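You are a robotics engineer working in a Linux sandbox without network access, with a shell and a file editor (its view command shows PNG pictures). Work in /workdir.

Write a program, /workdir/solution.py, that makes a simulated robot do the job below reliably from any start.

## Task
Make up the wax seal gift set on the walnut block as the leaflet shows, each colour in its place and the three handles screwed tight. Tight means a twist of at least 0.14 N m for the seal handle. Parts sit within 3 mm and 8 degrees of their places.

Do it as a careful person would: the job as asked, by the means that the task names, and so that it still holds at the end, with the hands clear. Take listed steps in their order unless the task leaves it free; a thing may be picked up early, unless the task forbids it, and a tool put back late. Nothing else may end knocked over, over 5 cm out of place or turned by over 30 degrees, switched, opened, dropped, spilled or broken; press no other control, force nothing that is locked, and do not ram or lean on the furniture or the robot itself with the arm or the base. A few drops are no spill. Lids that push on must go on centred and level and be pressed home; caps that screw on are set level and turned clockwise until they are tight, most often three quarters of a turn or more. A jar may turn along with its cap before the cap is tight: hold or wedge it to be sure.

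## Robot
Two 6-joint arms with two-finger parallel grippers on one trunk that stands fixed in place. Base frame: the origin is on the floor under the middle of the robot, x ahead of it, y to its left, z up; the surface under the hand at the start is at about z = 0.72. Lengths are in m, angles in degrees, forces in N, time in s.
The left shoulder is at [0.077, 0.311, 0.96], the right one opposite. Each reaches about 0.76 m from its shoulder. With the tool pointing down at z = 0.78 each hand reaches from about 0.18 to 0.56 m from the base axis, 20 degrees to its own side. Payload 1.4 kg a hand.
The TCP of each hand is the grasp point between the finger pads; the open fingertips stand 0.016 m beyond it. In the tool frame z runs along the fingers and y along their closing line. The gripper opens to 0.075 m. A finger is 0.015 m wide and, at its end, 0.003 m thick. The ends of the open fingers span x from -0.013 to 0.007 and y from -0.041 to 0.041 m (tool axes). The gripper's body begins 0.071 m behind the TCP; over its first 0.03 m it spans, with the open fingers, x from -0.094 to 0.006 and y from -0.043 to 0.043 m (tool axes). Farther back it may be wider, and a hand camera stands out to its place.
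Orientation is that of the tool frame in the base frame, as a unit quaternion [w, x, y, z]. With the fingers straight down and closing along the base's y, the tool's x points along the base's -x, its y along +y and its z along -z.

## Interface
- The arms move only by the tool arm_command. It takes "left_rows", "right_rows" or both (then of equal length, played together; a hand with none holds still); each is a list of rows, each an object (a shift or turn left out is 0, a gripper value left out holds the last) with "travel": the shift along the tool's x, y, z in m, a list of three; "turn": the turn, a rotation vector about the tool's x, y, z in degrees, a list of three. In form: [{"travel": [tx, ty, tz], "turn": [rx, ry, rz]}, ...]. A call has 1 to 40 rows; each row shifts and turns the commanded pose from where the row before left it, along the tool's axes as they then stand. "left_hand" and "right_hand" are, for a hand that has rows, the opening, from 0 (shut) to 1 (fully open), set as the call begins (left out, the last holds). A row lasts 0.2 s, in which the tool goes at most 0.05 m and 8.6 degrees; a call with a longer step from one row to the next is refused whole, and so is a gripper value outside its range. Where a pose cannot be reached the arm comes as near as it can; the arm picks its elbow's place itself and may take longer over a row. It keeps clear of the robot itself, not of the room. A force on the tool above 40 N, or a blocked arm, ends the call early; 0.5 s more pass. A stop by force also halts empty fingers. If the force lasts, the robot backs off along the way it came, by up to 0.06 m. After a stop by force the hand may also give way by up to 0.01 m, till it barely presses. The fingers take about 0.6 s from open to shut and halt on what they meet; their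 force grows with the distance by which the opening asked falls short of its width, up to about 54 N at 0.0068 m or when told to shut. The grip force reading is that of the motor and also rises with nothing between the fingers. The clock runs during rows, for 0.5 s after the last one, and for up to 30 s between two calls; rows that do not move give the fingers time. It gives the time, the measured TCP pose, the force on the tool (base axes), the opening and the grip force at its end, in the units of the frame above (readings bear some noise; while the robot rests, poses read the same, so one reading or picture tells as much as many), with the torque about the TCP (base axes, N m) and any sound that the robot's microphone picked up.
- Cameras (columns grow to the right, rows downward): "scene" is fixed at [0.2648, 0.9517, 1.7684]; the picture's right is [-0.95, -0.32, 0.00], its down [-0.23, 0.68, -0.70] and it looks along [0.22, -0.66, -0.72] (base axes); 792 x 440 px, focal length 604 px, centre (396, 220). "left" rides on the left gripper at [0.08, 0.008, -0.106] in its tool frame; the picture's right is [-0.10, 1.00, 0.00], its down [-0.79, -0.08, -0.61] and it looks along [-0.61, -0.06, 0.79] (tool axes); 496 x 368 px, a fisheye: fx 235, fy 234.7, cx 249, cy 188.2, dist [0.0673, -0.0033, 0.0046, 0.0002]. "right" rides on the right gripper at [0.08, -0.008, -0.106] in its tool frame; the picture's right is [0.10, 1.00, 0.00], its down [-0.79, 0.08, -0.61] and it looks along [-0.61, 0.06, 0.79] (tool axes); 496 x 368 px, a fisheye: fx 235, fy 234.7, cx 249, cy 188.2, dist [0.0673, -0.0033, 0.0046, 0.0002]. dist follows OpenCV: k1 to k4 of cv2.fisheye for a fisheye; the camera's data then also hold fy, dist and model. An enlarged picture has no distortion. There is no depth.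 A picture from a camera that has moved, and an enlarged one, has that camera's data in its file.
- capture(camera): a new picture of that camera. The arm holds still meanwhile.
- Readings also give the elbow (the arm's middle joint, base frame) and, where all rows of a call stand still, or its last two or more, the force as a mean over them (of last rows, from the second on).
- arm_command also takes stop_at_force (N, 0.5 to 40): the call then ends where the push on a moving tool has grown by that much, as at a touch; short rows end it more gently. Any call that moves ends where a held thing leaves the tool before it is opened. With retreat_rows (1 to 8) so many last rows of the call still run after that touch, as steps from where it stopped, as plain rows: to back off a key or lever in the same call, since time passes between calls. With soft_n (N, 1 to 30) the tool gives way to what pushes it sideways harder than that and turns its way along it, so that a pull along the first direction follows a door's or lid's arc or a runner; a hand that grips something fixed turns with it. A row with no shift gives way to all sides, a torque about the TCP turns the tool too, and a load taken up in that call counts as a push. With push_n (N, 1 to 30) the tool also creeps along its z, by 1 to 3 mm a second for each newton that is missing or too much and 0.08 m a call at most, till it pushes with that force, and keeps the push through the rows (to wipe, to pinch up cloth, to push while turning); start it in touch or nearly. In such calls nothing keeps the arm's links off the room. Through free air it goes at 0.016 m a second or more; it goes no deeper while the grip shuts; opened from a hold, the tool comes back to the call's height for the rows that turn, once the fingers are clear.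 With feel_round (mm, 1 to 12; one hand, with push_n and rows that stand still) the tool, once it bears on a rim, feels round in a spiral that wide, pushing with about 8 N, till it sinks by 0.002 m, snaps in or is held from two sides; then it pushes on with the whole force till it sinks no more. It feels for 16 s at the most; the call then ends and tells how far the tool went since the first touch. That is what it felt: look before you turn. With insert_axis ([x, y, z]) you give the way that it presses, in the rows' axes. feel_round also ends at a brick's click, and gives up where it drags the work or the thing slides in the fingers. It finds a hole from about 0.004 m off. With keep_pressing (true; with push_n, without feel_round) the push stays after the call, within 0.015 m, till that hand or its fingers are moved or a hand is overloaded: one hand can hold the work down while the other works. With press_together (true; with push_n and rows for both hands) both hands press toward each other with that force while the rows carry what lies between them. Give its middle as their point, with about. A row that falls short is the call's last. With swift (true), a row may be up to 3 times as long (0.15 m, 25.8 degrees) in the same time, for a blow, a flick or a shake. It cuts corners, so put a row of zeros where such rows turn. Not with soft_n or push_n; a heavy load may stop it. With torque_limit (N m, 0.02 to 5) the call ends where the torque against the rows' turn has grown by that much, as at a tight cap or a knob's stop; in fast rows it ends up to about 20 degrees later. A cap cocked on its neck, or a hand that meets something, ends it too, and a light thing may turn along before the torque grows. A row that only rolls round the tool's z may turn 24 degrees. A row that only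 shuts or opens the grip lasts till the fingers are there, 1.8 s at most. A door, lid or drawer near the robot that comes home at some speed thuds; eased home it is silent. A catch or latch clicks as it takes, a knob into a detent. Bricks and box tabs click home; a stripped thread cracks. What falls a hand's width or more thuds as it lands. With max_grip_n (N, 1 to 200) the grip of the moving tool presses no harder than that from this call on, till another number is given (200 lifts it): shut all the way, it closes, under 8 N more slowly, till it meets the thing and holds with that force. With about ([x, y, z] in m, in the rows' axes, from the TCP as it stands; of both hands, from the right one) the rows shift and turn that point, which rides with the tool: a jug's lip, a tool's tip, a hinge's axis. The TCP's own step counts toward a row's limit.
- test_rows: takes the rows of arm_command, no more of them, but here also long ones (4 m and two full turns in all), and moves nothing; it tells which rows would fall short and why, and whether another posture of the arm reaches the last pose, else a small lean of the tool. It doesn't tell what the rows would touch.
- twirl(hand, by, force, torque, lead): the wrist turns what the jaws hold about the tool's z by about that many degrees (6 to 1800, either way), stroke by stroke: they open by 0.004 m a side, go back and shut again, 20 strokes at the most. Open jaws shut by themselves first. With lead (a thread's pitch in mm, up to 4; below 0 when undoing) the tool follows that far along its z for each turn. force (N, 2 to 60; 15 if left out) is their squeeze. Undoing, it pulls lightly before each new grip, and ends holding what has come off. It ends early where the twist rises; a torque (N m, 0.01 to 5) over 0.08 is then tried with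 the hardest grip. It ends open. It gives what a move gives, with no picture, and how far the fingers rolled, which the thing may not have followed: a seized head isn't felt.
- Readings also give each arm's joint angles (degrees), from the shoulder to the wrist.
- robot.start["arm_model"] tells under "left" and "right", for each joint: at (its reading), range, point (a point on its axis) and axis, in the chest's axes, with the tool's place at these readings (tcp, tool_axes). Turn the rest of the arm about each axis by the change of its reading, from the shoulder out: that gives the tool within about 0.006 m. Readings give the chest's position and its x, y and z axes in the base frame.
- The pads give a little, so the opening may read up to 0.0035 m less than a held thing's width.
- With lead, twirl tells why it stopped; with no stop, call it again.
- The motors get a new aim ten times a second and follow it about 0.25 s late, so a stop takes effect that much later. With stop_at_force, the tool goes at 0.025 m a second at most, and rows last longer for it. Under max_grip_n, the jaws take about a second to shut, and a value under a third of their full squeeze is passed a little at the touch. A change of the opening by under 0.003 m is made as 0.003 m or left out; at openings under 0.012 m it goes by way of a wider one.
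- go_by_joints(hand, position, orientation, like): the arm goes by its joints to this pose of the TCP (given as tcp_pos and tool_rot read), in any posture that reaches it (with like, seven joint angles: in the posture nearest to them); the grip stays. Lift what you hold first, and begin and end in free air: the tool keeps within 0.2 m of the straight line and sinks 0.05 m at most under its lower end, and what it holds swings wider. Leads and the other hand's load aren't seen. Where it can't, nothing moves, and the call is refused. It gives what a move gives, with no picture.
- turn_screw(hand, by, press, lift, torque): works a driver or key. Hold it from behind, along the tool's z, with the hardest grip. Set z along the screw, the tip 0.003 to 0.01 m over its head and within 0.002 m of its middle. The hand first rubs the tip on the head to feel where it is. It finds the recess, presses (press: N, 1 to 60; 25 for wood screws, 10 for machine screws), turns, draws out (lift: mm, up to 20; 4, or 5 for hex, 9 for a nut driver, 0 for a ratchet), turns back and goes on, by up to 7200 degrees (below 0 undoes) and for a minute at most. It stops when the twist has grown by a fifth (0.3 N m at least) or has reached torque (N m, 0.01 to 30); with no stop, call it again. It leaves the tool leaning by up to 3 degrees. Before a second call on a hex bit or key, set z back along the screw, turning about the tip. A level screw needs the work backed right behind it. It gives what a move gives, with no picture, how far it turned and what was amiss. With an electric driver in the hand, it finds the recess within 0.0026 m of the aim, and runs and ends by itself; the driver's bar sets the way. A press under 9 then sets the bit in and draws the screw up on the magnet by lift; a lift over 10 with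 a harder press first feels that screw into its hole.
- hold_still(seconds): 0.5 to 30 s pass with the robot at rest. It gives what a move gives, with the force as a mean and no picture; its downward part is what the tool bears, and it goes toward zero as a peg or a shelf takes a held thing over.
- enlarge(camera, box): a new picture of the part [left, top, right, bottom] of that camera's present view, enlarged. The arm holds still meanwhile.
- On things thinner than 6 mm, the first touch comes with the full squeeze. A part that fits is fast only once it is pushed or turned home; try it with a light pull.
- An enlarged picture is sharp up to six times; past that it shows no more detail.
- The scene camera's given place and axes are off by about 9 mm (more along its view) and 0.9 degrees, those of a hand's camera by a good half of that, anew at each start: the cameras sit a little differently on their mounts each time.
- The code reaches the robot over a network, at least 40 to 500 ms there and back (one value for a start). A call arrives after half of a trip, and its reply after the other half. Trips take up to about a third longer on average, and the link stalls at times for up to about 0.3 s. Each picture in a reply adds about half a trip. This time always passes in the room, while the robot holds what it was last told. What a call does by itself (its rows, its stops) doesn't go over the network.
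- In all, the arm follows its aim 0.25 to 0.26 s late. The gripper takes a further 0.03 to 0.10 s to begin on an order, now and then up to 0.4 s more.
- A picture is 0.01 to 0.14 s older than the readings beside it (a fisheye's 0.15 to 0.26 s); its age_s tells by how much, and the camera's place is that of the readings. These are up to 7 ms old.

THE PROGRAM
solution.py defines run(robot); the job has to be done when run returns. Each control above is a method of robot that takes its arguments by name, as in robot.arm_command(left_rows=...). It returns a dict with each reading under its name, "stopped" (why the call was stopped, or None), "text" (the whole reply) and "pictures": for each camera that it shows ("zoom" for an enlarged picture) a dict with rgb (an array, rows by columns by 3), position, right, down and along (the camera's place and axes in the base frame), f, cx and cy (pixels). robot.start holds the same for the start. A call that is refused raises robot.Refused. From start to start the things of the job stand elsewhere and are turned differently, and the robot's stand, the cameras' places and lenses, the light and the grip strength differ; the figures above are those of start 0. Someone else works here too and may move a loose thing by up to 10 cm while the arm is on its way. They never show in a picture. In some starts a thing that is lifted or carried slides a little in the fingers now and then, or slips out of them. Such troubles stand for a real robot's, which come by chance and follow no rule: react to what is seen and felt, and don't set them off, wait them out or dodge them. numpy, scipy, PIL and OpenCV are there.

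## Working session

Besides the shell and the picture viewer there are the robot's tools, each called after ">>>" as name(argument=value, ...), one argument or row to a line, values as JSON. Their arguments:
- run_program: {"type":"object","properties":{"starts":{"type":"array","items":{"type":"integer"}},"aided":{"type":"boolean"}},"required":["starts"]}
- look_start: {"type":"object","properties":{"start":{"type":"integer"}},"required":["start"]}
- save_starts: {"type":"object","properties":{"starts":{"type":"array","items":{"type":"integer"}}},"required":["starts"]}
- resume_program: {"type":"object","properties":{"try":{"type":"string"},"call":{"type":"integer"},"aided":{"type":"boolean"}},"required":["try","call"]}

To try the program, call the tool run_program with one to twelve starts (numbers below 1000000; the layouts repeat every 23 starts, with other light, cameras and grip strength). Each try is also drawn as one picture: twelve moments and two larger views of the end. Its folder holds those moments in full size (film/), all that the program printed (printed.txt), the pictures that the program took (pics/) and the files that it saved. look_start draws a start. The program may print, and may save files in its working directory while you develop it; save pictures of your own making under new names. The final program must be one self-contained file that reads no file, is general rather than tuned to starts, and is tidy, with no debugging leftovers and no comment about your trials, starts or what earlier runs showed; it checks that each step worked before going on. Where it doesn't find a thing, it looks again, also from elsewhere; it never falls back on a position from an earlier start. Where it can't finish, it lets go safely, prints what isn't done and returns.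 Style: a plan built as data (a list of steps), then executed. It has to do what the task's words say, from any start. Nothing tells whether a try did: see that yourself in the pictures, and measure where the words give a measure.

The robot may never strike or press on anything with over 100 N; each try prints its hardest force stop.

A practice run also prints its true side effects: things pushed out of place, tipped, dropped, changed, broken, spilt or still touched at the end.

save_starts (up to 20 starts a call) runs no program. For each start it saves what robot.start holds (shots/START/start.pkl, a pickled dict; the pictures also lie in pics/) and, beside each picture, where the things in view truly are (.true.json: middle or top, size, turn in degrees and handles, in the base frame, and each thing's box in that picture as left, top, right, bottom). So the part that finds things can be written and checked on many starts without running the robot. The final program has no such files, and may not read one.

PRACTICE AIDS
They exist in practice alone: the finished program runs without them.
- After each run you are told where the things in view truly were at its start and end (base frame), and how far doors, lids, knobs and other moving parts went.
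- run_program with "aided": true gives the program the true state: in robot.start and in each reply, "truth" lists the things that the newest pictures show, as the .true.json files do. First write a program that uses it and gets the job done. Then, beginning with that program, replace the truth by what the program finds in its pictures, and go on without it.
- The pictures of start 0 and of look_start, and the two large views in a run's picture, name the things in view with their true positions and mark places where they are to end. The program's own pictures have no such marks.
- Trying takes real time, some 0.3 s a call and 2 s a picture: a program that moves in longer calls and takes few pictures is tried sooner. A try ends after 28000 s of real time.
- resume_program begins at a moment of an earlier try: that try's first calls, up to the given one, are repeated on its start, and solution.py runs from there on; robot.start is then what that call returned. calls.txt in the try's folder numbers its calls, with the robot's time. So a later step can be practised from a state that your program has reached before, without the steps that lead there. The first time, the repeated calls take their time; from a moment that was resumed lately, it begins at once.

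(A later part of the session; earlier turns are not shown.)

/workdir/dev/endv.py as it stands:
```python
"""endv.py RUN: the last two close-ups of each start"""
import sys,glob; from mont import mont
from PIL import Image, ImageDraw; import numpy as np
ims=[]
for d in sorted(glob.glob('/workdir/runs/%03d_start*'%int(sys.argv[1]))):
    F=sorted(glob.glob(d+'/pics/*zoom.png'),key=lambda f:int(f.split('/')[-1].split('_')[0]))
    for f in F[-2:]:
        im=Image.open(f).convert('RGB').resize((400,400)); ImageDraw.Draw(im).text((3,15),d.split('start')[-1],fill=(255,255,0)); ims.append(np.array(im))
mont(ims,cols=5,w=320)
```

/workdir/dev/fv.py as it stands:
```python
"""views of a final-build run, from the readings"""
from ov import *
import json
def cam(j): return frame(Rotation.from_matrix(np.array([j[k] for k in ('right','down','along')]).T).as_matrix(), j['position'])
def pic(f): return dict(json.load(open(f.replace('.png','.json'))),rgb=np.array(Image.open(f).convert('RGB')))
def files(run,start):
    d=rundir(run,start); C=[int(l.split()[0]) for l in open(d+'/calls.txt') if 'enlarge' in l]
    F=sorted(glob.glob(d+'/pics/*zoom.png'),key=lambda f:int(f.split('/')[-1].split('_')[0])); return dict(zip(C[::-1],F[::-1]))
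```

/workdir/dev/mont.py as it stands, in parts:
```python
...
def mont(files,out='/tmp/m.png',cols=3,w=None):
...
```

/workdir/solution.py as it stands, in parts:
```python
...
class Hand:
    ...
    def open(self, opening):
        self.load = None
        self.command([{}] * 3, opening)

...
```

>>> run_program(
  starts=[314,316,317,318,319,320,321,322,323,324,325,326],
)

```text
start 314: the program ran to its end; ended at 2023 s after 944 calls; force stops 0; side effects: none; picture: runs/060_start314/film.png
truly, at the start (base frame, m): square seal die middle [0.651, -0.201, 0.732], turned -79.0 degrees; hexagonal seal die middle [0.439, -0.05, 0.741], turned 39.0 degrees; triangular seal die middle [0.389, -0.139, 0.74], turned -37.0 degrees; sealing wax stick middle [0.587, 0.35, 0.736], turned 99.0 degrees; sealing wax stick middle [0.419, 0.311, 0.736], turned -110.0 degrees; sealing wax stick middle [0.454, 0.409, 0.736], turned 162.0 degrees; sealing wax stick middle [0.561, 0.293, 0.736], turned 71.0 degrees; tea light middle [0.55, 0.472, 0.737], turned -107.0 degrees; seal handle middle [0.649, -0.013, 0.738], turned 22.0 degrees; seal handle middle [0.59, -0.126, 0.743], turned 55.0 degrees; seal handle middle [0.273, -0.262, 0.732], turned -169.0 degrees; walnut gift block middle [0.515, 0.125, 0.738], turned -90.0 degrees; seal set kit board middle [0.515, 0.125, 0.732], turned -90.0 degrees
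truly, at the end (base frame, m): square seal die middle [0.552, 0.086, 0.753], turned -3.0 degrees; hexagonal seal die middle [0.552, 0.026, 0.753], turned -35.0 degrees; triangular seal die middle [0.482, 0.09, 0.753], turned 28.0 degrees; sealing wax stick middle [0.516, 0.231, 0.748], turned 90.0 degrees; sealing wax stick middle [0.517, 0.201, 0.748], turned -90.0 degrees; sealing wax stick middle [0.517, 0.171, 0.748], turned 90.0 degrees; sealing wax stick middle [0.517, 0.141, 0.748], turned 90.0 degrees; tea light middle [0.48, 0.028, 0.749], turned 174.0 degrees; seal handle middle [0.552, 0.086, 0.795], turned -84.0 degrees; seal handle middle [0.552, 0.026, 0.795], turned -119.0 degrees; seal handle middle [0.484, 0.086, 0.795], turned -123.0 degrees; round stamp middle [0.46, -0.57, 0.736], turned -90.0 degrees; folded blue t-shirt middle [0.29, -0.647, 0.751], turned -89.0 degrees; folded blue t-shirt middle [0.294, -0.654, 0.73], turned -91.0 degrees; walnut gift block middle [0.516, 0.126, 0.738], turned -90.0 degrees
Setback on the way to the yellow handle tight on the triangular die: the yellow handle has slipped
Setback on the way to the yellow handle tight on the triangular die: the yellow handle has slipped

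start 316: the program ran to its end; ended at 1545 s after 856 calls; force stops 0; side effects: none; picture: runs/060_start316/film.png
truly, at the start (base frame, m): square seal die middle [0.403, -0.121, 0.741], turned 28.0 degrees; hexagonal seal die middle [0.381, -0.298, 0.732], turned -17.0 degrees; triangular seal die middle [0.458, -0.315, 0.732], turned 100.0 degrees; sealing wax stick middle [0.43, 0.366, 0.736], turned -130.0 degrees; sealing wax stick middle [0.383, 0.151, 0.734], turned 149.0 degrees; sealing wax stick middle [0.508, 0.462, 0.733], turned 132.0 degrees; sealing wax stick middle [0.377, 0.463, 0.727], turned -85.0 degrees; tea light middle [0.611, 0.392, 0.737], turned 40.0 degrees; seal handle middle [0.292, -0.17, 0.732], turned 151.0 degrees; seal handle middle [0.484, -0.187, 0.741], turned -158.0 degrees; seal handle middle [0.655, -0.222, 0.732], turned 87.0 degrees; folded blue t-shirt middle [0.29, -0.697, 0.751], turned -89.0 degrees; round stamp middle [0.46, -0.62, 0.736], turned -90.0 degrees; folded blue t-shirt middle [0.294, -0.704, 0.73], turned -91.0 degrees
truly, at the end (base frame, m): square seal die middle [0.553, 0.035, 0.753], turned -3.0 degrees; hexagonal seal die middle [0.553, -0.025, 0.753], turned 86.0 degrees; triangular seal die middle [0.482, 0.03, 0.753], turned 148.0 degrees; sealing wax stick middle [0.517, 0.179, 0.748], turned -90.0 degrees; sealing wax stick middle [0.518, 0.15, 0.748], turned -90.0 degrees; sealing wax stick middle [0.517, 0.12, 0.748], turned 90.0 degrees; sealing wax stick middle [0.517, 0.089, 0.748], turned -90.0 degrees; tea light middle [0.481, -0.023, 0.749], turned -44.0 degrees; seal handle middle [0.553, 0.035, 0.795], turned 79.0 degrees; seal handle middle [0.553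, -0.025, 0.795], turned -148.0 degrees; seal handle middle [0.485, 0.035, 0.795], turned 127.0 degrees; round stamp middle [0.46, -0.62, 0.736], turned -90.0 degrees; folded blue t-shirt middle [0.29, -0.697, 0.751], turned -89.0 degrees; folded blue t-shirt middle [0.294, -0.704, 0.73], turned -91.0 degrees

start 317: the program ran to its end; ended at 1531 s after 868 calls; force stops 0; side effects: none; picture: runs/060_start317/film.png
truly, at the start (base frame, m): square seal die middle [0.381, 0.0, 0.736], turned -7.0 degrees; hexagonal seal die middle [0.65, -0.05, 0.732], turned -88.0 degrees; triangular seal die middle [0.649, -0.263, 0.732], turned 56.0 degrees; sealing wax stick middle [0.377, 0.298, 0.727], turned -9.0 degrees; sealing wax stick middle [0.465, 0.265, 0.736], turned -94.0 degrees; sealing wax stick middle [0.452, 0.453, 0.735], turned 146.0 degrees; sealing wax stick middle [0.504, 0.348, 0.736], turned 150.0 degrees; tea light middle [0.61, 0.314, 0.737], turned -49.0 degrees; seal handle middle [0.516, -0.241, 0.745], turned 177.0 degrees; seal handle middle [0.429, -0.134, 0.741], turned -162.0 degrees; seal handle middle [0.524, -0.199, 0.743], turned 168.0 degrees; walnut gift block middle [0.515, 0.075, 0.738], turned -90.0 degrees; seal set kit board middle [0.515, 0.075, 0.732], turned -90.0 degrees; folded blue t-shirt middle [0.29, -0.697, 0.751], turned -89.0 degrees; folded blue t-shirt middle [0.294, -0.704, 0.73], turned -91.0 degrees; round stamp middle [0.46, -0.62, 0.736], turned -90.0 degrees
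truly, at the end (base frame, m): square seal die middle [0.553, 0.035, 0.753], turned -93.0 degrees; hexagonal seal die middle [0.553, -0.025, 0.753], turned -95.0 degrees; triangular seal die middle [0.482, 0.04, 0.753], turned 28.0 degrees; sealing wax stick middle [0.516, 0.181, 0.748], turned -90.0 degrees; sealing wax stick middle [0.518, 0.151, 0.748], turned -90.0 degrees; sealing wax stick middle [0.516, 0.12, 0.748], turned 90.0 degrees; sealing wax stick middle [0.518, 0.091, 0.748], turned 90.0 degrees; tea light middle [0.481, -0.023, 0.749], turned -160.0 degrees; seal handle middle [0.553, 0.035, 0.795], turned -120.0 degrees; seal handle middle [0.553, -0.025, 0.795], turned -147.0 degrees; seal handle middle [0.485, 0.035, 0.795], turned 156.0 degrees; round stamp middle [0.46, -0.62, 0.736], turned -90.0 degrees; folded blue t-shirt middle [0.29, -0.697, 0.751], turned -89.0 degrees; folded blue t-shirt middle [0.294, -0.704, 0.73], turned -91.0 degrees
Setback on the way to the pink handle tight on the hexagonal die: the pink handle has slipped

start 318: the program ran to its end; ended at 1983 s after 1053 calls; force stops 0; side effects: none; picture: runs/060_start318/film.png
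truly, at the start (base frame, m): square seal die middle [0.429, -0.091, 0.732], turned -104.0 degrees; hexagonal seal die middle [0.683, -0.186, 0.741], turned -75.0 degrees; triangular seal die middle [0.477, -0.23, 0.741], turned -89.0 degrees; sealing wax stick middle [0.605, 0.468, 0.733], turned 164.0 degrees; sealing wax stick middle [0.551, 0.271, 0.736], turned 77.0 degrees; sealing wax stick middle [0.548, 0.457, 0.735], turned 174.0 degrees; sealing wax stick middle [0.572, 0.333, 0.736], turned 88.0 degrees; tea light middle [0.637, 0.275, 0.737], turned 20.0 degrees; seal handle middle [0.577, -0.123, 0.745], turned -141.0 degrees; seal handle middle [0.392, 0.048, 0.732], turned 22.0 degrees; seal handle middle [0.488, -0.303, 0.736], turned -51.0 degrees; folded blue t-shirt middle [0.34, -0.697, 0.751], turned -89.0 degrees; folded blue t-shirt middle [0.344, -0.704, 0.73], turned -91.0 degrees; round stamp middle [0.51, -0.62, 0.736], turned -90.0 degrees
truly, at the end (base frame, m): square seal die middle [0.603, 0.034, 0.753], turned -93.0 degrees; hexagonal seal die middle [0.603, -0.026, 0.753], turned -34.0 degrees; triangular seal die middle [0.54, 0.034, 0.753], turned -92.0 degrees; sealing wax stick middle [0.568, 0.179, 0.748], turned 90.0 degrees; sealing wax stick middle [0.567, 0.15, 0.748], turned 90.0 degrees; sealing wax stick middle [0.568, 0.119, 0.748], turned 90.0 degrees; sealing wax stick middle [0.568, 0.09, 0.748], turned 90.0 degrees; tea light middle [0.532, -0.023, 0.749], turned -26.0 degrees; seal handle middle [0.603, 0.034, 0.795], turned -109.0 degrees; seal handle middle [0.603, -0.026, 0.795], turned -164.0 degrees; seal handle middle [0.535, 0.034, 0.795], turned -135.0 degrees; folded blue t-shirt middle [0.34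, -0.697, 0.751], turned -89.0 degrees; folded blue t-shirt middle [0.344, -0.704, 0.73], turned -91.0 degrees; round stamp middle [0.51, -0.62, 0.736], turned -90.0 degrees

start 319: the program ran to its end; ended at 1838 s after 982 calls; force stops 0; side effects: none; picture: runs/060_start319/film.png
truly, at the start (base frame, m): square seal die middle [0.379, -0.369, 0.732], turned 26.0 degrees; hexagonal seal die middle [0.386, -0.127, 0.738], turned 125.0 degrees; triangular seal die middle [0.525, -0.136, 0.741], turned 180.0 degrees; sealing wax stick middle [0.599, 0.271, 0.736], turned -126.0 degrees; sealing wax stick middle [0.401, 0.157, 0.736], turned -9.0 degrees; sealing wax stick middle [0.399, 0.327, 0.736], turned 70.0 degrees; sealing wax stick middle [0.485, 0.269, 0.736], turned 87.0 degrees; tea light middle [0.398, 0.414, 0.728], turned -69.0 degrees; seal handle middle [0.645, -0.144, 0.738], turned -24.0 degrees; seal handle middle [0.365, -0.282, 0.732], turned 172.0 degrees; seal handle middle [0.602, -0.224, 0.741], turned 24.0 degrees; walnut gift block middle [0.515, 0.025, 0.738], turned -90.0 degrees; seal set kit board middle [0.515, 0.025, 0.732], turned -90.0 degrees
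truly, at the end (base frame, m): square seal die middle [0.553, -0.014, 0.753], turned -3.0 degrees; hexagonal seal die middle [0.553, -0.074, 0.753], turned -35.0 degrees; triangular seal die middle [0.49, -0.014, 0.753], turned -92.0 degrees; sealing wax stick middle [0.517, 0.131, 0.748], turned -91.0 degrees; sealing wax stick middle [0.517, 0.101, 0.748], turned 90.0 degrees; sealing wax stick middle [0.517, 0.071, 0.748], turned 90.0 degrees; sealing wax stick middle [0.518, 0.041, 0.748], turned 90.0 degrees; tea light middle [0.48, -0.072, 0.749], turned 120.0 degrees; seal handle middle [0.553, -0.014, 0.795], turned -146.0 degrees; seal handle middle [0.553, -0.074, 0.795], turned 103.0 degrees; seal handle middle [0.485, -0.014, 0.795], turned -133.0 degrees; round stamp middle [0.46, -0.67, 0.736], turned -90.0 degrees; folded blue t-shirt middle [0.29, -0.747, 0.751], turned -89.0 degrees; folded blue t-shirt middle [0.294, -0.754, 0.73], turned -91.0 degrees
Setback on the way to the red stick in slot 1: the red stick has slipped
Setback on the way to the hexagonal die in the hexagonal pocket: the hexagonal die has slipped
Setback on the way to the hexagonal die in the hexagonal pocket: the hexagonal die has slipped

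start 320: the program ran to its end; ended at 1513 s after 885 calls; force stops 0; side effects: none; picture: runs/060_start320/film.png
truly, at the start (base frame, m): square seal die middle [0.379, -0.146, 0.736], turned -85.0 degrees; hexagonal seal die middle [0.645, -0.264, 0.738], turned -84.0 degrees; triangular seal die middle [0.509, -0.373, 0.741], turned 92.0 degrees; sealing wax stick middle [0.377, 0.215, 0.734], turned 123.0 degrees; sealing wax stick middle [0.418, 0.313, 0.727], turned 89.0 degrees; sealing wax stick middle [0.549, 0.169, 0.736], turned 7.0 degrees; sealing wax stick middle [0.384, -0.054, 0.734], turned -25.0 degrees; tea light middle [0.38, 0.026, 0.733], turned -3.0 degrees; seal handle middle [0.336, -0.343, 0.732], turned -10.0 degrees; seal handle middle [0.531, -0.251, 0.744], turned -119.0 degrees; seal handle middle [0.632, -0.118, 0.743], turned -54.0 degrees; walnut gift block middle [0.515, -0.075, 0.738], turned -90.0 degrees; seal set kit board middle [0.515, -0.075, 0.732], turned -90.0 degrees
truly, at the end (base frame, m): square seal die middle [0.552, -0.114, 0.753], turned 87.0 degrees; hexagonal seal die middle [0.552, -0.174, 0.753], turned -94.0 degrees; triangular seal die middle [0.481, -0.118, 0.753], turned 148.0 degrees; sealing wax stick middle [0.517, 0.031, 0.748], turned 90.0 degrees; sealing wax stick middle [0.516, 0.001, 0.748], turned 90.0 degrees; sealing wax stick middle [0.517, -0.03, 0.748], turned 90.0 degrees; sealing wax stick middle [0.516, -0.058, 0.748], turned -90.0 degrees; tea light middle [0.481, -0.173, 0.749], turned -92.0 degrees; seal handle middle [0.552, -0.114, 0.795], turned -170.0 degrees; seal handle middle [0.552, -0.174, 0.795], turned -145.0 degrees; seal handle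 middle [0.484, -0.114, 0.795], turned -90.0 degrees; round stamp middle [0.46, -0.77, 0.736], turned -90.0 degrees; folded blue t-shirt middle [0.29, -0.847, 0.751], turned -89.0 degrees
truly, parts that move: embossing roller carrier plate slides from 0 (shut) to 250 (open) mm: 0 at the start, 0 to 0 on the way, 0 at the end

start 321: the program ran to its end; ended at 1623 s after 921 calls; force stops 0; side effects: none; picture: runs/060_start321/film.png
truly, at the start (base frame, m): square seal die middle [0.644, -0.204, 0.739], turned 54.0 degrees; hexagonal seal die middle [0.65, -0.374, 0.737], turned 77.0 degrees; triangular seal die middle [0.372, -0.284, 0.734], turned 46.0 degrees; sealing wax stick middle [0.457, 0.232, 0.736], turned -33.0 degrees; sealing wax stick middle [0.538, 0.226, 0.736], turned -23.0 degrees; sealing wax stick middle [0.452, 0.354, 0.727], turned 88.0 degrees; sealing wax stick middle [0.381, 0.069, 0.734], turned -132.0 degrees; tea light middle [0.609, 0.295, 0.737], turned 23.0 degrees; seal handle middle [0.489, -0.251, 0.741], turned 176.0 degrees; seal handle middle [0.386, -0.173, 0.736], turned -177.0 degrees; seal handle middle [0.309, -0.096, 0.732], turned -158.0 degrees; walnut gift block middle [0.515, -0.025, 0.738], turned -90.0 degrees; seal set kit board middle [0.515, -0.025, 0.732], turned -90.0 degrees; embossing roller carrier plate middle [0.66, 0.765, 0.865], slid to 0.0 (shut 0.0, open 0.25)
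truly, at the end (base frame, m): square seal die middle [0.552, -0.064, 0.753], turned 87.0 degrees; hexagonal seal die middle [0.552, -0.124, 0.753], turned 145.0 degrees; triangular seal die middle [0.481, -0.068, 0.753], turned 148.0 degrees; sealing wax stick middle [0.517, 0.082, 0.748], turned -90.0 degrees; sealing wax stick middle [0.517, 0.051, 0.748], turned -90.0 degrees; sealing wax stick middle [0.516, 0.021, 0.748], turned 90.0 degrees; sealing wax stick middle [0.517, -0.009, 0.748], turned 91.0 degrees; tea light middle [0.481, -0.122, 0.749], turned 10.0 degrees; seal handle middle [0.552, -0.064, 0.795], turned -98.0 degrees; seal handle middle [0.552, -0.124, 0.795], turned -100.0 degrees; seal handle middle [0.484, -0.064, 0.795], turned 137.0 degrees; round stamp middle [0.46, -0.72, 0.736], turned -90.0 degrees; folded blue t-shirt middle [0.29, -0.797, 0.751], turned -89.0 degrees; folded blue t-shirt middle [0.294, -0.804, 0.73], turned -91.0 degrees
truly, parts that move: embossing roller carrier plate slides from 0 (shut) to 250 (open) mm: 0 at the start, 0 to 0 on the way, 0 at the end
Setback on the way to the square die in the square pocket: the fingers have missed the square die

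start 322: the program ran to its end; ended at 1718 s after 1006 calls; force stops 0; side effects: none; picture: runs/060_start322/film.png
truly, at the start (base frame, m): square seal die middle [0.613, -0.254, 0.741], turned 72.0 degrees; hexagonal seal die middle [0.413, -0.155, 0.741], turned 159.0 degrees; triangular seal die middle [0.627, -0.07, 0.741], turned -99.0 degrees; sealing wax stick middle [0.577, 0.241, 0.736], turned 92.0 degrees; sealing wax stick middle [0.608, 0.33, 0.736], turned 32.0 degrees; sealing wax stick middle [0.516, 0.423, 0.726], turned -143.0 degrees; sealing wax stick middle [0.456, 0.225, 0.736], turned -112.0 degrees; tea light middle [0.399, 0.154, 0.737], turned -70.0 degrees; seal handle middle [0.459, -0.295, 0.741], turned -10.0 degrees; seal handle middle [0.646, -0.311, 0.736], turned 4.0 degrees; seal handle middle [0.503, -0.213, 0.743], turned -177.0 degrees; folded blue t-shirt middle [0.29, -0.747, 0.751], turned -89.0 degrees; folded blue t-shirt middle [0.294, -0.754, 0.73], turned -91.0 degrees; round stamp middle [0.46, -0.67, 0.736], turned -90.0 degrees
truly, at the end (base frame, m): square seal die middle [0.553, -0.016, 0.753], turned 87.0 degrees; hexagonal seal die middle [0.553, -0.076, 0.753], turned 85.0 degrees; triangular seal die middle [0.49, -0.016, 0.753], turned -92.0 degrees; sealing wax stick middle [0.518, 0.13, 0.748], turned 90.0 degrees; sealing wax stick middle [0.518, 0.1, 0.748], turned 90.0 degrees; sealing wax stick middle [0.518, 0.069, 0.748], turned 90.0 degrees; sealing wax stick middle [0.516, 0.04, 0.748], turned -90.0 degrees; tea light middle [0.481, -0.075, 0.749], turned 156.0 degrees; seal handle middle [0.553, -0.016, 0.795], turned 161.0 degrees; seal handle middle [0.553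, -0.076, 0.795], turned -160.0 degrees; seal handle middle [0.485, -0.016, 0.795], turned 168.0 degrees; round stamp middle [0.46, -0.67, 0.736], turned -90.0 degrees; folded blue t-shirt middle [0.29, -0.747, 0.751], turned -89.0 degrees; folded blue t-shirt middle [0.294, -0.754, 0.73], turned -91.0 degrees
truly, parts that move: embossing roller carrier plate slides from 0 (shut) to 250 (open) mm: 0 at the start, 0 to 0 on the way, 0 at the end

start 323: the program ran to its end; ended at 1433 s after 827 calls; force stops 0; side effects: none; picture: runs/060_start323/film.png
truly, at the start (base frame, m): square seal die middle [0.631, -0.363, 0.732], turned 136.0 degrees; hexagonal seal die middle [0.61, -0.279, 0.741], turned 50.0 degrees; triangular seal die middle [0.489, -0.151, 0.741], turned 179.0 degrees; sealing wax stick middle [0.498, 0.31, 0.736], turned -87.0 degrees; sealing wax stick middle [0.562, 0.378, 0.736], turned -173.0 degrees; sealing wax stick middle [0.442, 0.223, 0.736], turned -170.0 degrees; sealing wax stick middle [0.378, 0.399, 0.727], turned -4.0 degrees; tea light middle [0.546, 0.237, 0.737], turned 45.0 degrees; seal handle middle [0.389, -0.137, 0.738], turned 148.0 degrees; seal handle middle [0.377, -0.281, 0.734], turned -155.0 degrees; seal handle middle [0.499, -0.348, 0.738], turned -130.0 degrees; walnut gift block middle [0.515, 0.025, 0.738], turned -90.0 degrees; seal set kit board middle [0.515, 0.025, 0.732], turned -90.0 degrees; embossing roller carrier plate middle [0.66, 0.815, 0.865], slid to 0.0 (shut 0.0, open 0.25)
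truly, at the end (base frame, m): square seal die middle [0.552, -0.014, 0.753], turned 177.0 degrees; hexagonal seal die middle [0.553, -0.074, 0.753], turned 85.0 degrees; triangular seal die middle [0.49, -0.014, 0.753], turned -92.0 degrees; sealing wax stick middle [0.517, 0.131, 0.748], turned -90.0 degrees; sealing wax stick middle [0.517, 0.102, 0.748], turned -90.0 degrees; sealing wax stick middle [0.517, 0.071, 0.748], turned -90.0 degrees; sealing wax stick middle [0.517, 0.042, 0.748], turned -90.0 degrees; tea light middle [0.481, -0.071, 0.749], turned 2.0 degrees; seal handle middle [0.552, -0.014, 0.795], turned -136.0 degrees; seal handle middle [0.553, -0.074, 0.795], turned -124.0 degrees; seal handle middle [0.485, -0.014, 0.795], turned -92.0 degrees; round stamp middle [0.46, -0.67, 0.736], turned -90.0 degrees; folded blue t-shirt middle [0.29, -0.747, 0.751], turned -89.0 degrees; folded blue t-shirt middle [0.294, -0.754, 0.73], turned -91.0 degrees
truly, parts that move: embossing roller carrier plate slides from 0 (shut) to 250 (open) mm: 0 at the start, 0 to 0 on the way, 0 at the end

start 324: the program ran to its end; ended at 1920 s after 966 calls; force stops 0; side effects: none; picture: runs/060_start324/film.png
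truly, at the start (base frame, m): square seal die middle [0.562, -0.317, 0.732], turned 47.0 degrees; hexagonal seal die middle [0.378, 0.039, 0.732], turned 120.0 degrees; triangular seal die middle [0.404, -0.108, 0.741], turned -34.0 degrees; sealing wax stick middle [0.571, 0.436, 0.736], turned -179.0 degrees; sealing wax stick middle [0.522, 0.311, 0.736], turned -4.0 degrees; sealing wax stick middle [0.633, 0.368, 0.736], turned 178.0 degrees; sealing wax stick middle [0.595, 0.267, 0.736], turned 59.0 degrees; tea light middle [0.453, 0.321, 0.737], turned 14.0 degrees; seal handle middle [0.662, -0.19, 0.735], turned 126.0 degrees; seal handle middle [0.648, -0.296, 0.738], turned -75.0 degrees; seal handle middle [0.441, -0.217, 0.741], turned -113.0 degrees; folded blue t-shirt middle [0.29, -0.697, 0.751], turned -89.0 degrees; folded blue t-shirt middle [0.294, -0.704, 0.73], turned -91.0 degrees; round stamp middle [0.46, -0.62, 0.736], turned -90.0 degrees
truly, at the end (base frame, m): square seal die middle [0.553, 0.035, 0.753], turned 87.0 degrees; hexagonal seal die middle [0.553, -0.025, 0.753], turned 85.0 degrees; triangular seal die middle [0.49, 0.034, 0.753], turned -92.0 degrees; sealing wax stick middle [0.517, 0.179, 0.748], turned 90.0 degrees; sealing wax stick middle [0.518, 0.149, 0.748], turned -90.0 degrees; sealing wax stick middle [0.518, 0.12, 0.748], turned 90.0 degrees; sealing wax stick middle [0.516, 0.09, 0.748], turned 90.0 degrees; tea light middle [0.481, -0.023, 0.749], turned -122.0 degrees; seal handle middle [0.553, 0.035, 0.795], turned 135.0 degrees; seal handle middle [0.553, -0.025, 0.795], turned -92.0 degrees; seal handle middle [0.485, 0.035, 0.795], turned -82.0 degrees; round stamp middle [0.46, -0.62, 0.736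], turned -90.0 degrees; folded blue t-shirt middle [0.29, -0.697, 0.751], turned -89.0 degrees; folded blue t-shirt middle [0.294, -0.704, 0.73], turned -91.0 degrees
Setback on the way to the blue stick in slot 3: the blue stick has slipped

start 325: the program ran to its end; ended at 1707 s after 1012 calls; force stops 0; side effects: none; picture: runs/060_start325/film.png
truly, at the start (base frame, m): square seal die middle [0.618, -0.188, 0.741], turned -130.0 degrees; hexagonal seal die middle [0.601, -0.094, 0.741], turned 22.0 degrees; triangular seal die middle [0.368, -0.106, 0.727], turned 95.0 degrees; sealing wax stick middle [0.469, 0.367, 0.736], turned -108.0 degrees; sealing wax stick middle [0.43, 0.508, 0.734], turned -180.0 degrees; sealing wax stick middle [0.384, 0.171, 0.726], turned 4.0 degrees; sealing wax stick middle [0.583, 0.437, 0.736], turned -166.0 degrees; tea light middle [0.561, 0.337, 0.737], turned 34.0 degrees; seal handle middle [0.394, -0.239, 0.739], turned -143.0 degrees; seal handle middle [0.48, -0.11, 0.741], turned -91.0 degrees; seal handle middle [0.66, 0.041, 0.734], turned -43.0 degrees; round stamp middle [0.46, -0.57, 0.736], turned -90.0 degrees; folded blue t-shirt middle [0.29, -0.647, 0.751], turned -89.0 degrees; folded blue t-shirt middle [0.294, -0.654, 0.73], turned -91.0 degrees; walnut gift block middle [0.515, 0.125, 0.738], turned -90.0 degrees; seal set kit board middle [0.515, 0.125, 0.732], turned -90.0 degrees
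truly, at the end (base frame, m): square seal die middle [0.552, 0.085, 0.753], turned -93.0 degrees; hexagonal seal die middle [0.552, 0.025, 0.753], turned 85.0 degrees; triangular seal die middle [0.482, 0.081, 0.753], turned 148.0 degrees; sealing wax stick middle [0.517, 0.231, 0.748], turned -90.0 degrees; sealing wax stick middle [0.517, 0.2, 0.748], turned 90.0 degrees; sealing wax stick middle [0.517, 0.17, 0.748], turned 90.0 degrees; sealing wax stick middle [0.517, 0.14, 0.748], turned -90.0 degrees; tea light middle [0.48, 0.028, 0.749], turned -38.0 degrees; seal handle middle [0.552, 0.085, 0.795], turned -127.0 degrees; seal handle middle [0.552, 0.025, 0.795], turned -72.0 degrees; seal handle middle [0.484, 0.085, 0.795], turned -100.0 degrees; folded blue t-shirt middle [0.29, -0.647, 0.751], turned -89.0 degrees; round stamp middle [0.46, -0.57, 0.736], turned -90.0 degrees; folded blue t-shirt middle [0.294, -0.654, 0.73], turned -91.0 degrees

start 326: the program ran to its end; ended at 1665 s after 967 calls; force stops 0; side effects: none; picture: runs/060_start326/film.png
truly, at the start (base frame, m): square seal die middle [0.482, -0.426, 0.741], turned 67.0 degrees; hexagonal seal die middle [0.446, -0.282, 0.741], turned 125.0 degrees; triangular seal die middle [0.377, -0.157, 0.732], turned 87.0 degrees; sealing wax stick middle [0.371, 0.113, 0.726], turned -5.0 degrees; sealing wax stick middle [0.49, 0.132, 0.736], turned 83.0 degrees; sealing wax stick middle [0.627, 0.231, 0.736], turned -16.0 degrees; sealing wax stick middle [0.427, 0.31, 0.727], turned 95.0 degrees; tea light middle [0.531, 0.318, 0.728], turned -30.0 degrees; seal handle middle [0.663, -0.263, 0.732], turned 16.0 degrees; seal handle middle [0.289,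 -0.133, 0.732], turned 43.0 degrees; seal handle middle [0.54, -0.317, 0.747], turned -76.0 degrees; walnut gift block middle [0.515, -0.075, 0.738], turned -90.0 degrees; seal set kit board middle [0.515, -0.075, 0.732], turned -90.0 degrees
truly, at the end (base frame, m): square seal die middle [0.552, -0.114, 0.753], turned 87.0 degrees; hexagonal seal die middle [0.552, -0.174, 0.753], turned -155.0 degrees; triangular seal die middle [0.482, -0.11, 0.753], turned 28.0 degrees; sealing wax stick middle [0.516, 0.031, 0.748], turned 90.0 degrees; sealing wax stick middle [0.517, 0.002, 0.748], turned 90.0 degrees; sealing wax stick middle [0.517, -0.029, 0.748], turned -90.0 degrees; sealing wax stick middle [0.516, -0.059, 0.748], turned 90.0 degrees; tea light middle [0.48, -0.172, 0.749], turned 173.0 degrees; seal handle middle [0.552, -0.114, 0.795], turned 90.0 degrees; seal handle middle [0.552, -0.174, 0.795], turned 7.0 degrees; seal handle middle [0.484, -0.114, 0.795], turned 23.0 degrees; round stamp middle [0.46, -0.77, 0.736], turned -90.0 degrees; folded blue t-shirt middle [0.29, -0.847, 0.751], turned -89.0 degrees
truly, parts that move: embossing roller carrier plate slides from 0 (shut) to 250 (open) mm: 0 at the start, 0 to 0 on the way, 0 at the end
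Setback on the way to the red stick in slot 1: the red stick has slipped
Setback on the way to the pink handle tight on the hexagonal die: the pink handle has slipped
```

```bash
cd /workdir/dev; cmp ../solution.py old/final060.py && cmp ../solution.py ../runs/060_start326/solution.py && echo "solution = tried file"; grep -c "Not done" ../runs/060_*/printed.txt | tr '\n' ' '; echo; cat ../runs/060_*/printed.txt | sed 's/.*: //' | sort | uniq -c; OMP_NUM_THREADS=1 python3 endv.py 60
python3 - <<'E'
import numpy as np
# block middle, then true end places: square, hexagon, 4 sticks, tea light, 3 handles (mm)
R={314:((515,125),[552,86,552,26,516,231,517,201,517,171,517,141,480,28,552,86,552,26,484,86]),
316:((515,75),[553,35,553,-25,517,179,518,150,517,120,517,89,481,-23,553,35,553,-25,485,35]),
317:((515,75),[553,35,553,-25,516,181,518,151,516,120,518,91,481,-23,553,35,553,-25,485,35]),
318:((565,75),[603,34,603,-26,568,179,567,150,568,119,568,90,532,-23,603,34,603,-26,535,34]),
319:((515,25),[553,-14,553,-74,517,131,517,101,517,71,518,41,480,-72,553,-14,553,-74,485,-14]),
320:((515,-75),[552,-114,552,-174,517,31,516,1,517,-30,516,-58,481,-173,552,-114,552,-174,484,-114]),
321:((515,-25),[552,-64,552,-124,517,82,517,51,516,21,517,-9,481,-122,552,-64,552,-124,484,-64]),
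322:((515,25),[553,-16,553,-76,518,130,518,100,518,69,516,40,481,-75,553,-16,553,-76,485,-16]),
323:((515,25),[552,-14,553,-74,517,131,517,102,517,71,517,42,481,-71,552,-14,553,-74,485,-14]),
324:((515,75),[553,35,553,-25,517,179,518,149,518,120,516,90,481,-23,553,35,553,-25,485,35]),
325:((515,125),[552,85,552,25,517,231,517,200,517,170,517,140,480,28,552,85,552,25,484,85]),
326:((515,-75),[552,-114,552,-174,516,31,517,2,517,-29,516,-59,480,-172,552,-114,552,-174,484,-114])}
G=np.array([(36,-40),(36,-100),(0,105),(0,75),(0,45),(0,15),(-36,-98),(36,-40),(36,-100),(-32,-40)])
for s,(b,p) in R.items():
    d=np.reshape(p,(-1,2))-b-G; m=d.mean(0)
    print(s,'common shift',m.round(1),'worst about it %.1f'%np.hypot(*(d-m).T).max(),'worst from the start place of the block %.1f'%np.hypot(*d.T).max())
E
```

```text
solution = tried file
../runs/060_start314/printed.txt:0 ../runs/060_start316/printed.txt:0 ../runs/060_start317/printed.txt:0 ../runs/060_start318/printed.txt:0 ../runs/060_start319/printed.txt:0 ../runs/060_start320/printed.txt:0 ../runs/060_start321/printed.txt:0 ../runs/060_start322/printed.txt:0 ../runs/060_start323/printed.txt:0 ../runs/060_start324/printed.txt:0 ../runs/060_start325/printed.txt:0 ../runs/060_start326/printed.txt:0 
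      1 the blue stick has slipped
      1 the fingers have missed the square die
      2 the hexagonal die has slipped
      2 the pink handle has slipped
      2 the red stick has slipped
      2 the yellow handle has slipped
314 common shift [1.3 1. ] worst about it 0.7 worst from the start place of the block 2.2
316 common shift [ 2.1 -0.2] worst about it 0.9 worst from the start place of the block 3.0
317 common shift [2.  0.3] worst about it 1.2 worst from the start place of the block 3.2
318 common shift [ 2.4 -0.7] worst about it 0.9 worst from the start place of the block 3.2
319 common shift [2. 1.] worst about it 1.0 worst from the start place of the block 3.2
320 common shift [1.3 0.9] worst about it 1.1 worst from the start place of the block 2.2
321 common shift [1.4 1.1] worst about it 1.1 worst from the start place of the block 2.8
322 common shift [ 2.2 -0.8] worst about it 1.4 worst from the start place of the block 3.2
323 common shift [1.8 1.3] worst about it 0.9 worst from the start place of the block 2.8
324 common shift [ 2.1 -0.2] worst about it 1.2 worst from the start place of the block 3.2
325 common shift [1.4 0.2] worst about it 1.0 worst from the start place of the block 2.2
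326 common shift [1.2 1.1] worst about it 1.2 worst from the start place of the block 2.8
```

View /tmp/m.png

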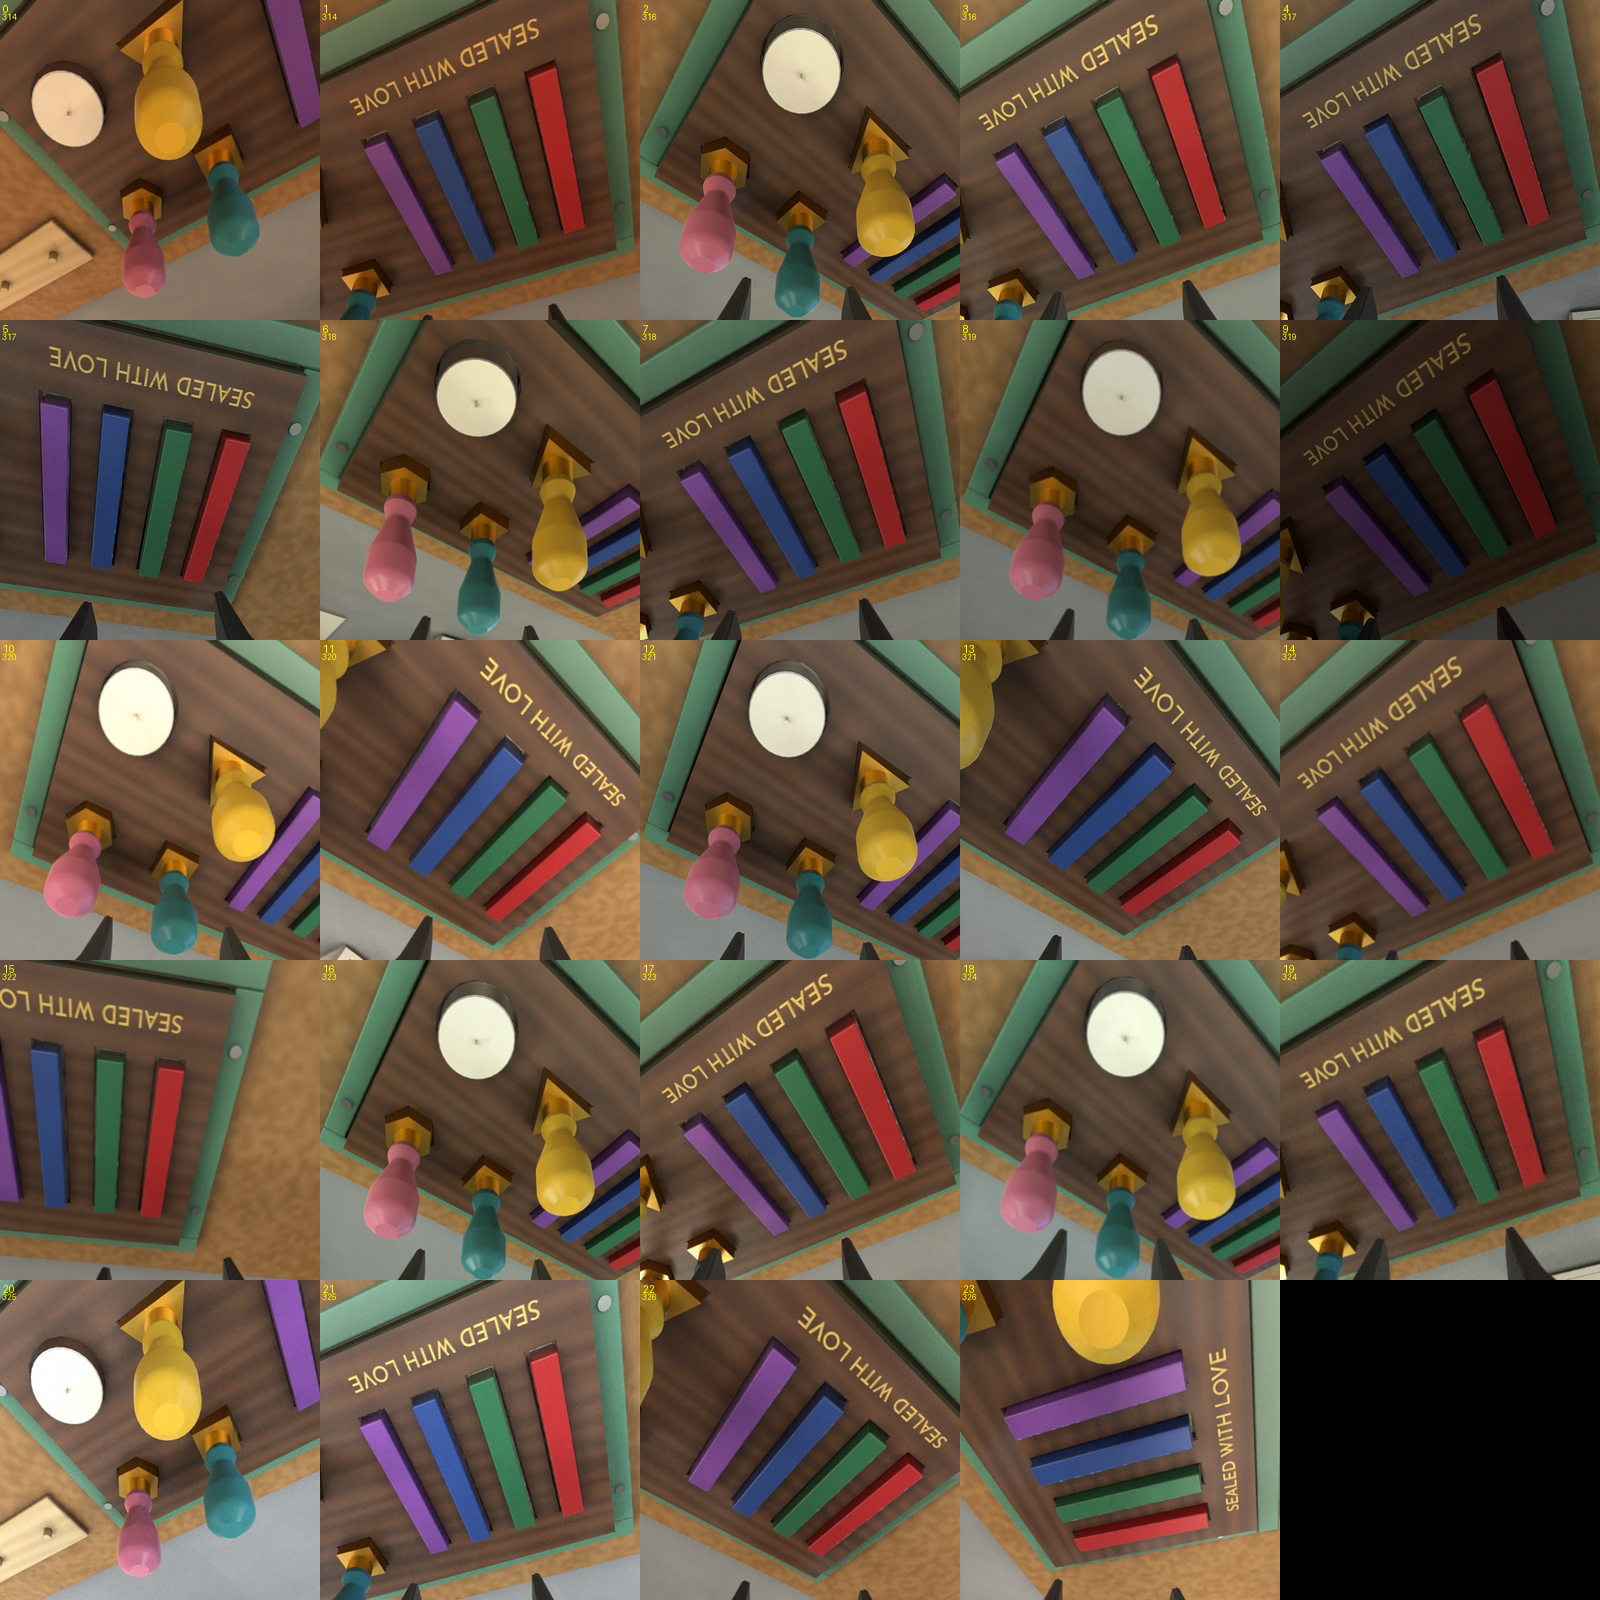

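```bash
cd /workdir/dev; cat > c138.py <<'E'
from fv import *
ims=[]
for s in (317,322,326):
    F=files(60,s); ims.append(np.array(Image.open(F[sorted(F)[-3]]).convert('RGB')))
mont(ims,cols=3,w=480)
E
OMP_NUM_THREADS=1 python3 c138.py; grep -n -i -E "\bopen\(|pickle|\.load\(|truth|start [0-9]|trial|debug|todo" ../solution.py; grep -n "^import\|^from\|print(" ../solution.py; sed -n 1,14p ../solution.py
```

```text
847:    def open(self, opening):
1760:        hand.open(hand.load.width + 2 * NARROW_GAP + MM)
1868:                    hand.open(max(hand.width + 8 * MM, 15 * MM))
1959:            hand.open(STROKE_OPENING)
1:from collections import Counter, namedtuple
2:from contextlib import suppress
3:from dataclasses import dataclass
4:from functools import cache, cached_property
5:from itertools import product
7:import cv2
8:import numpy as np
9:from scipy.interpolate import interp1d
10:from scipy.spatial import ConvexHull
11:from scipy.spatial.transform import Rotation
2000:        print(f"Setback on the way to {step.aim}: {trouble}")
2023:            print(f"Not done: {step.aim}")
from collections import Counter, namedtuple
from contextlib import suppress
from dataclasses import dataclass
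from functools import cache, cached_property
from itertools import product

import cv2
import numpy as np
from scipy.interpolate import interp1d
from scipy.spatial import ConvexHull
from scipy.spatial.transform import Rotation

# ---------------------------------------------------------------- geometry
```

View /tmp/m.png

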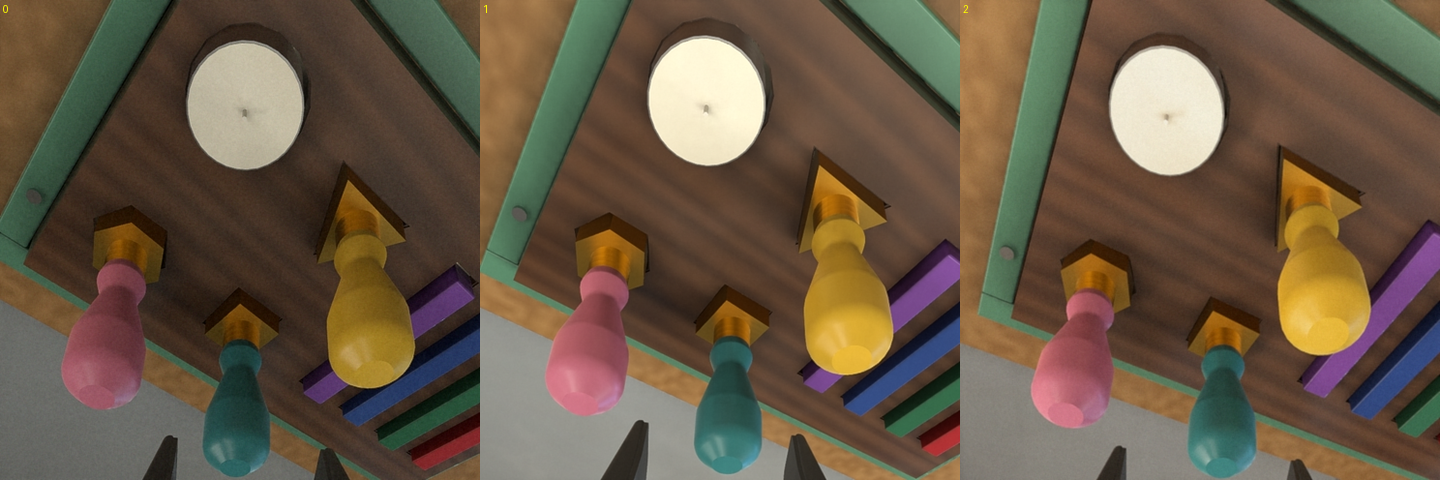

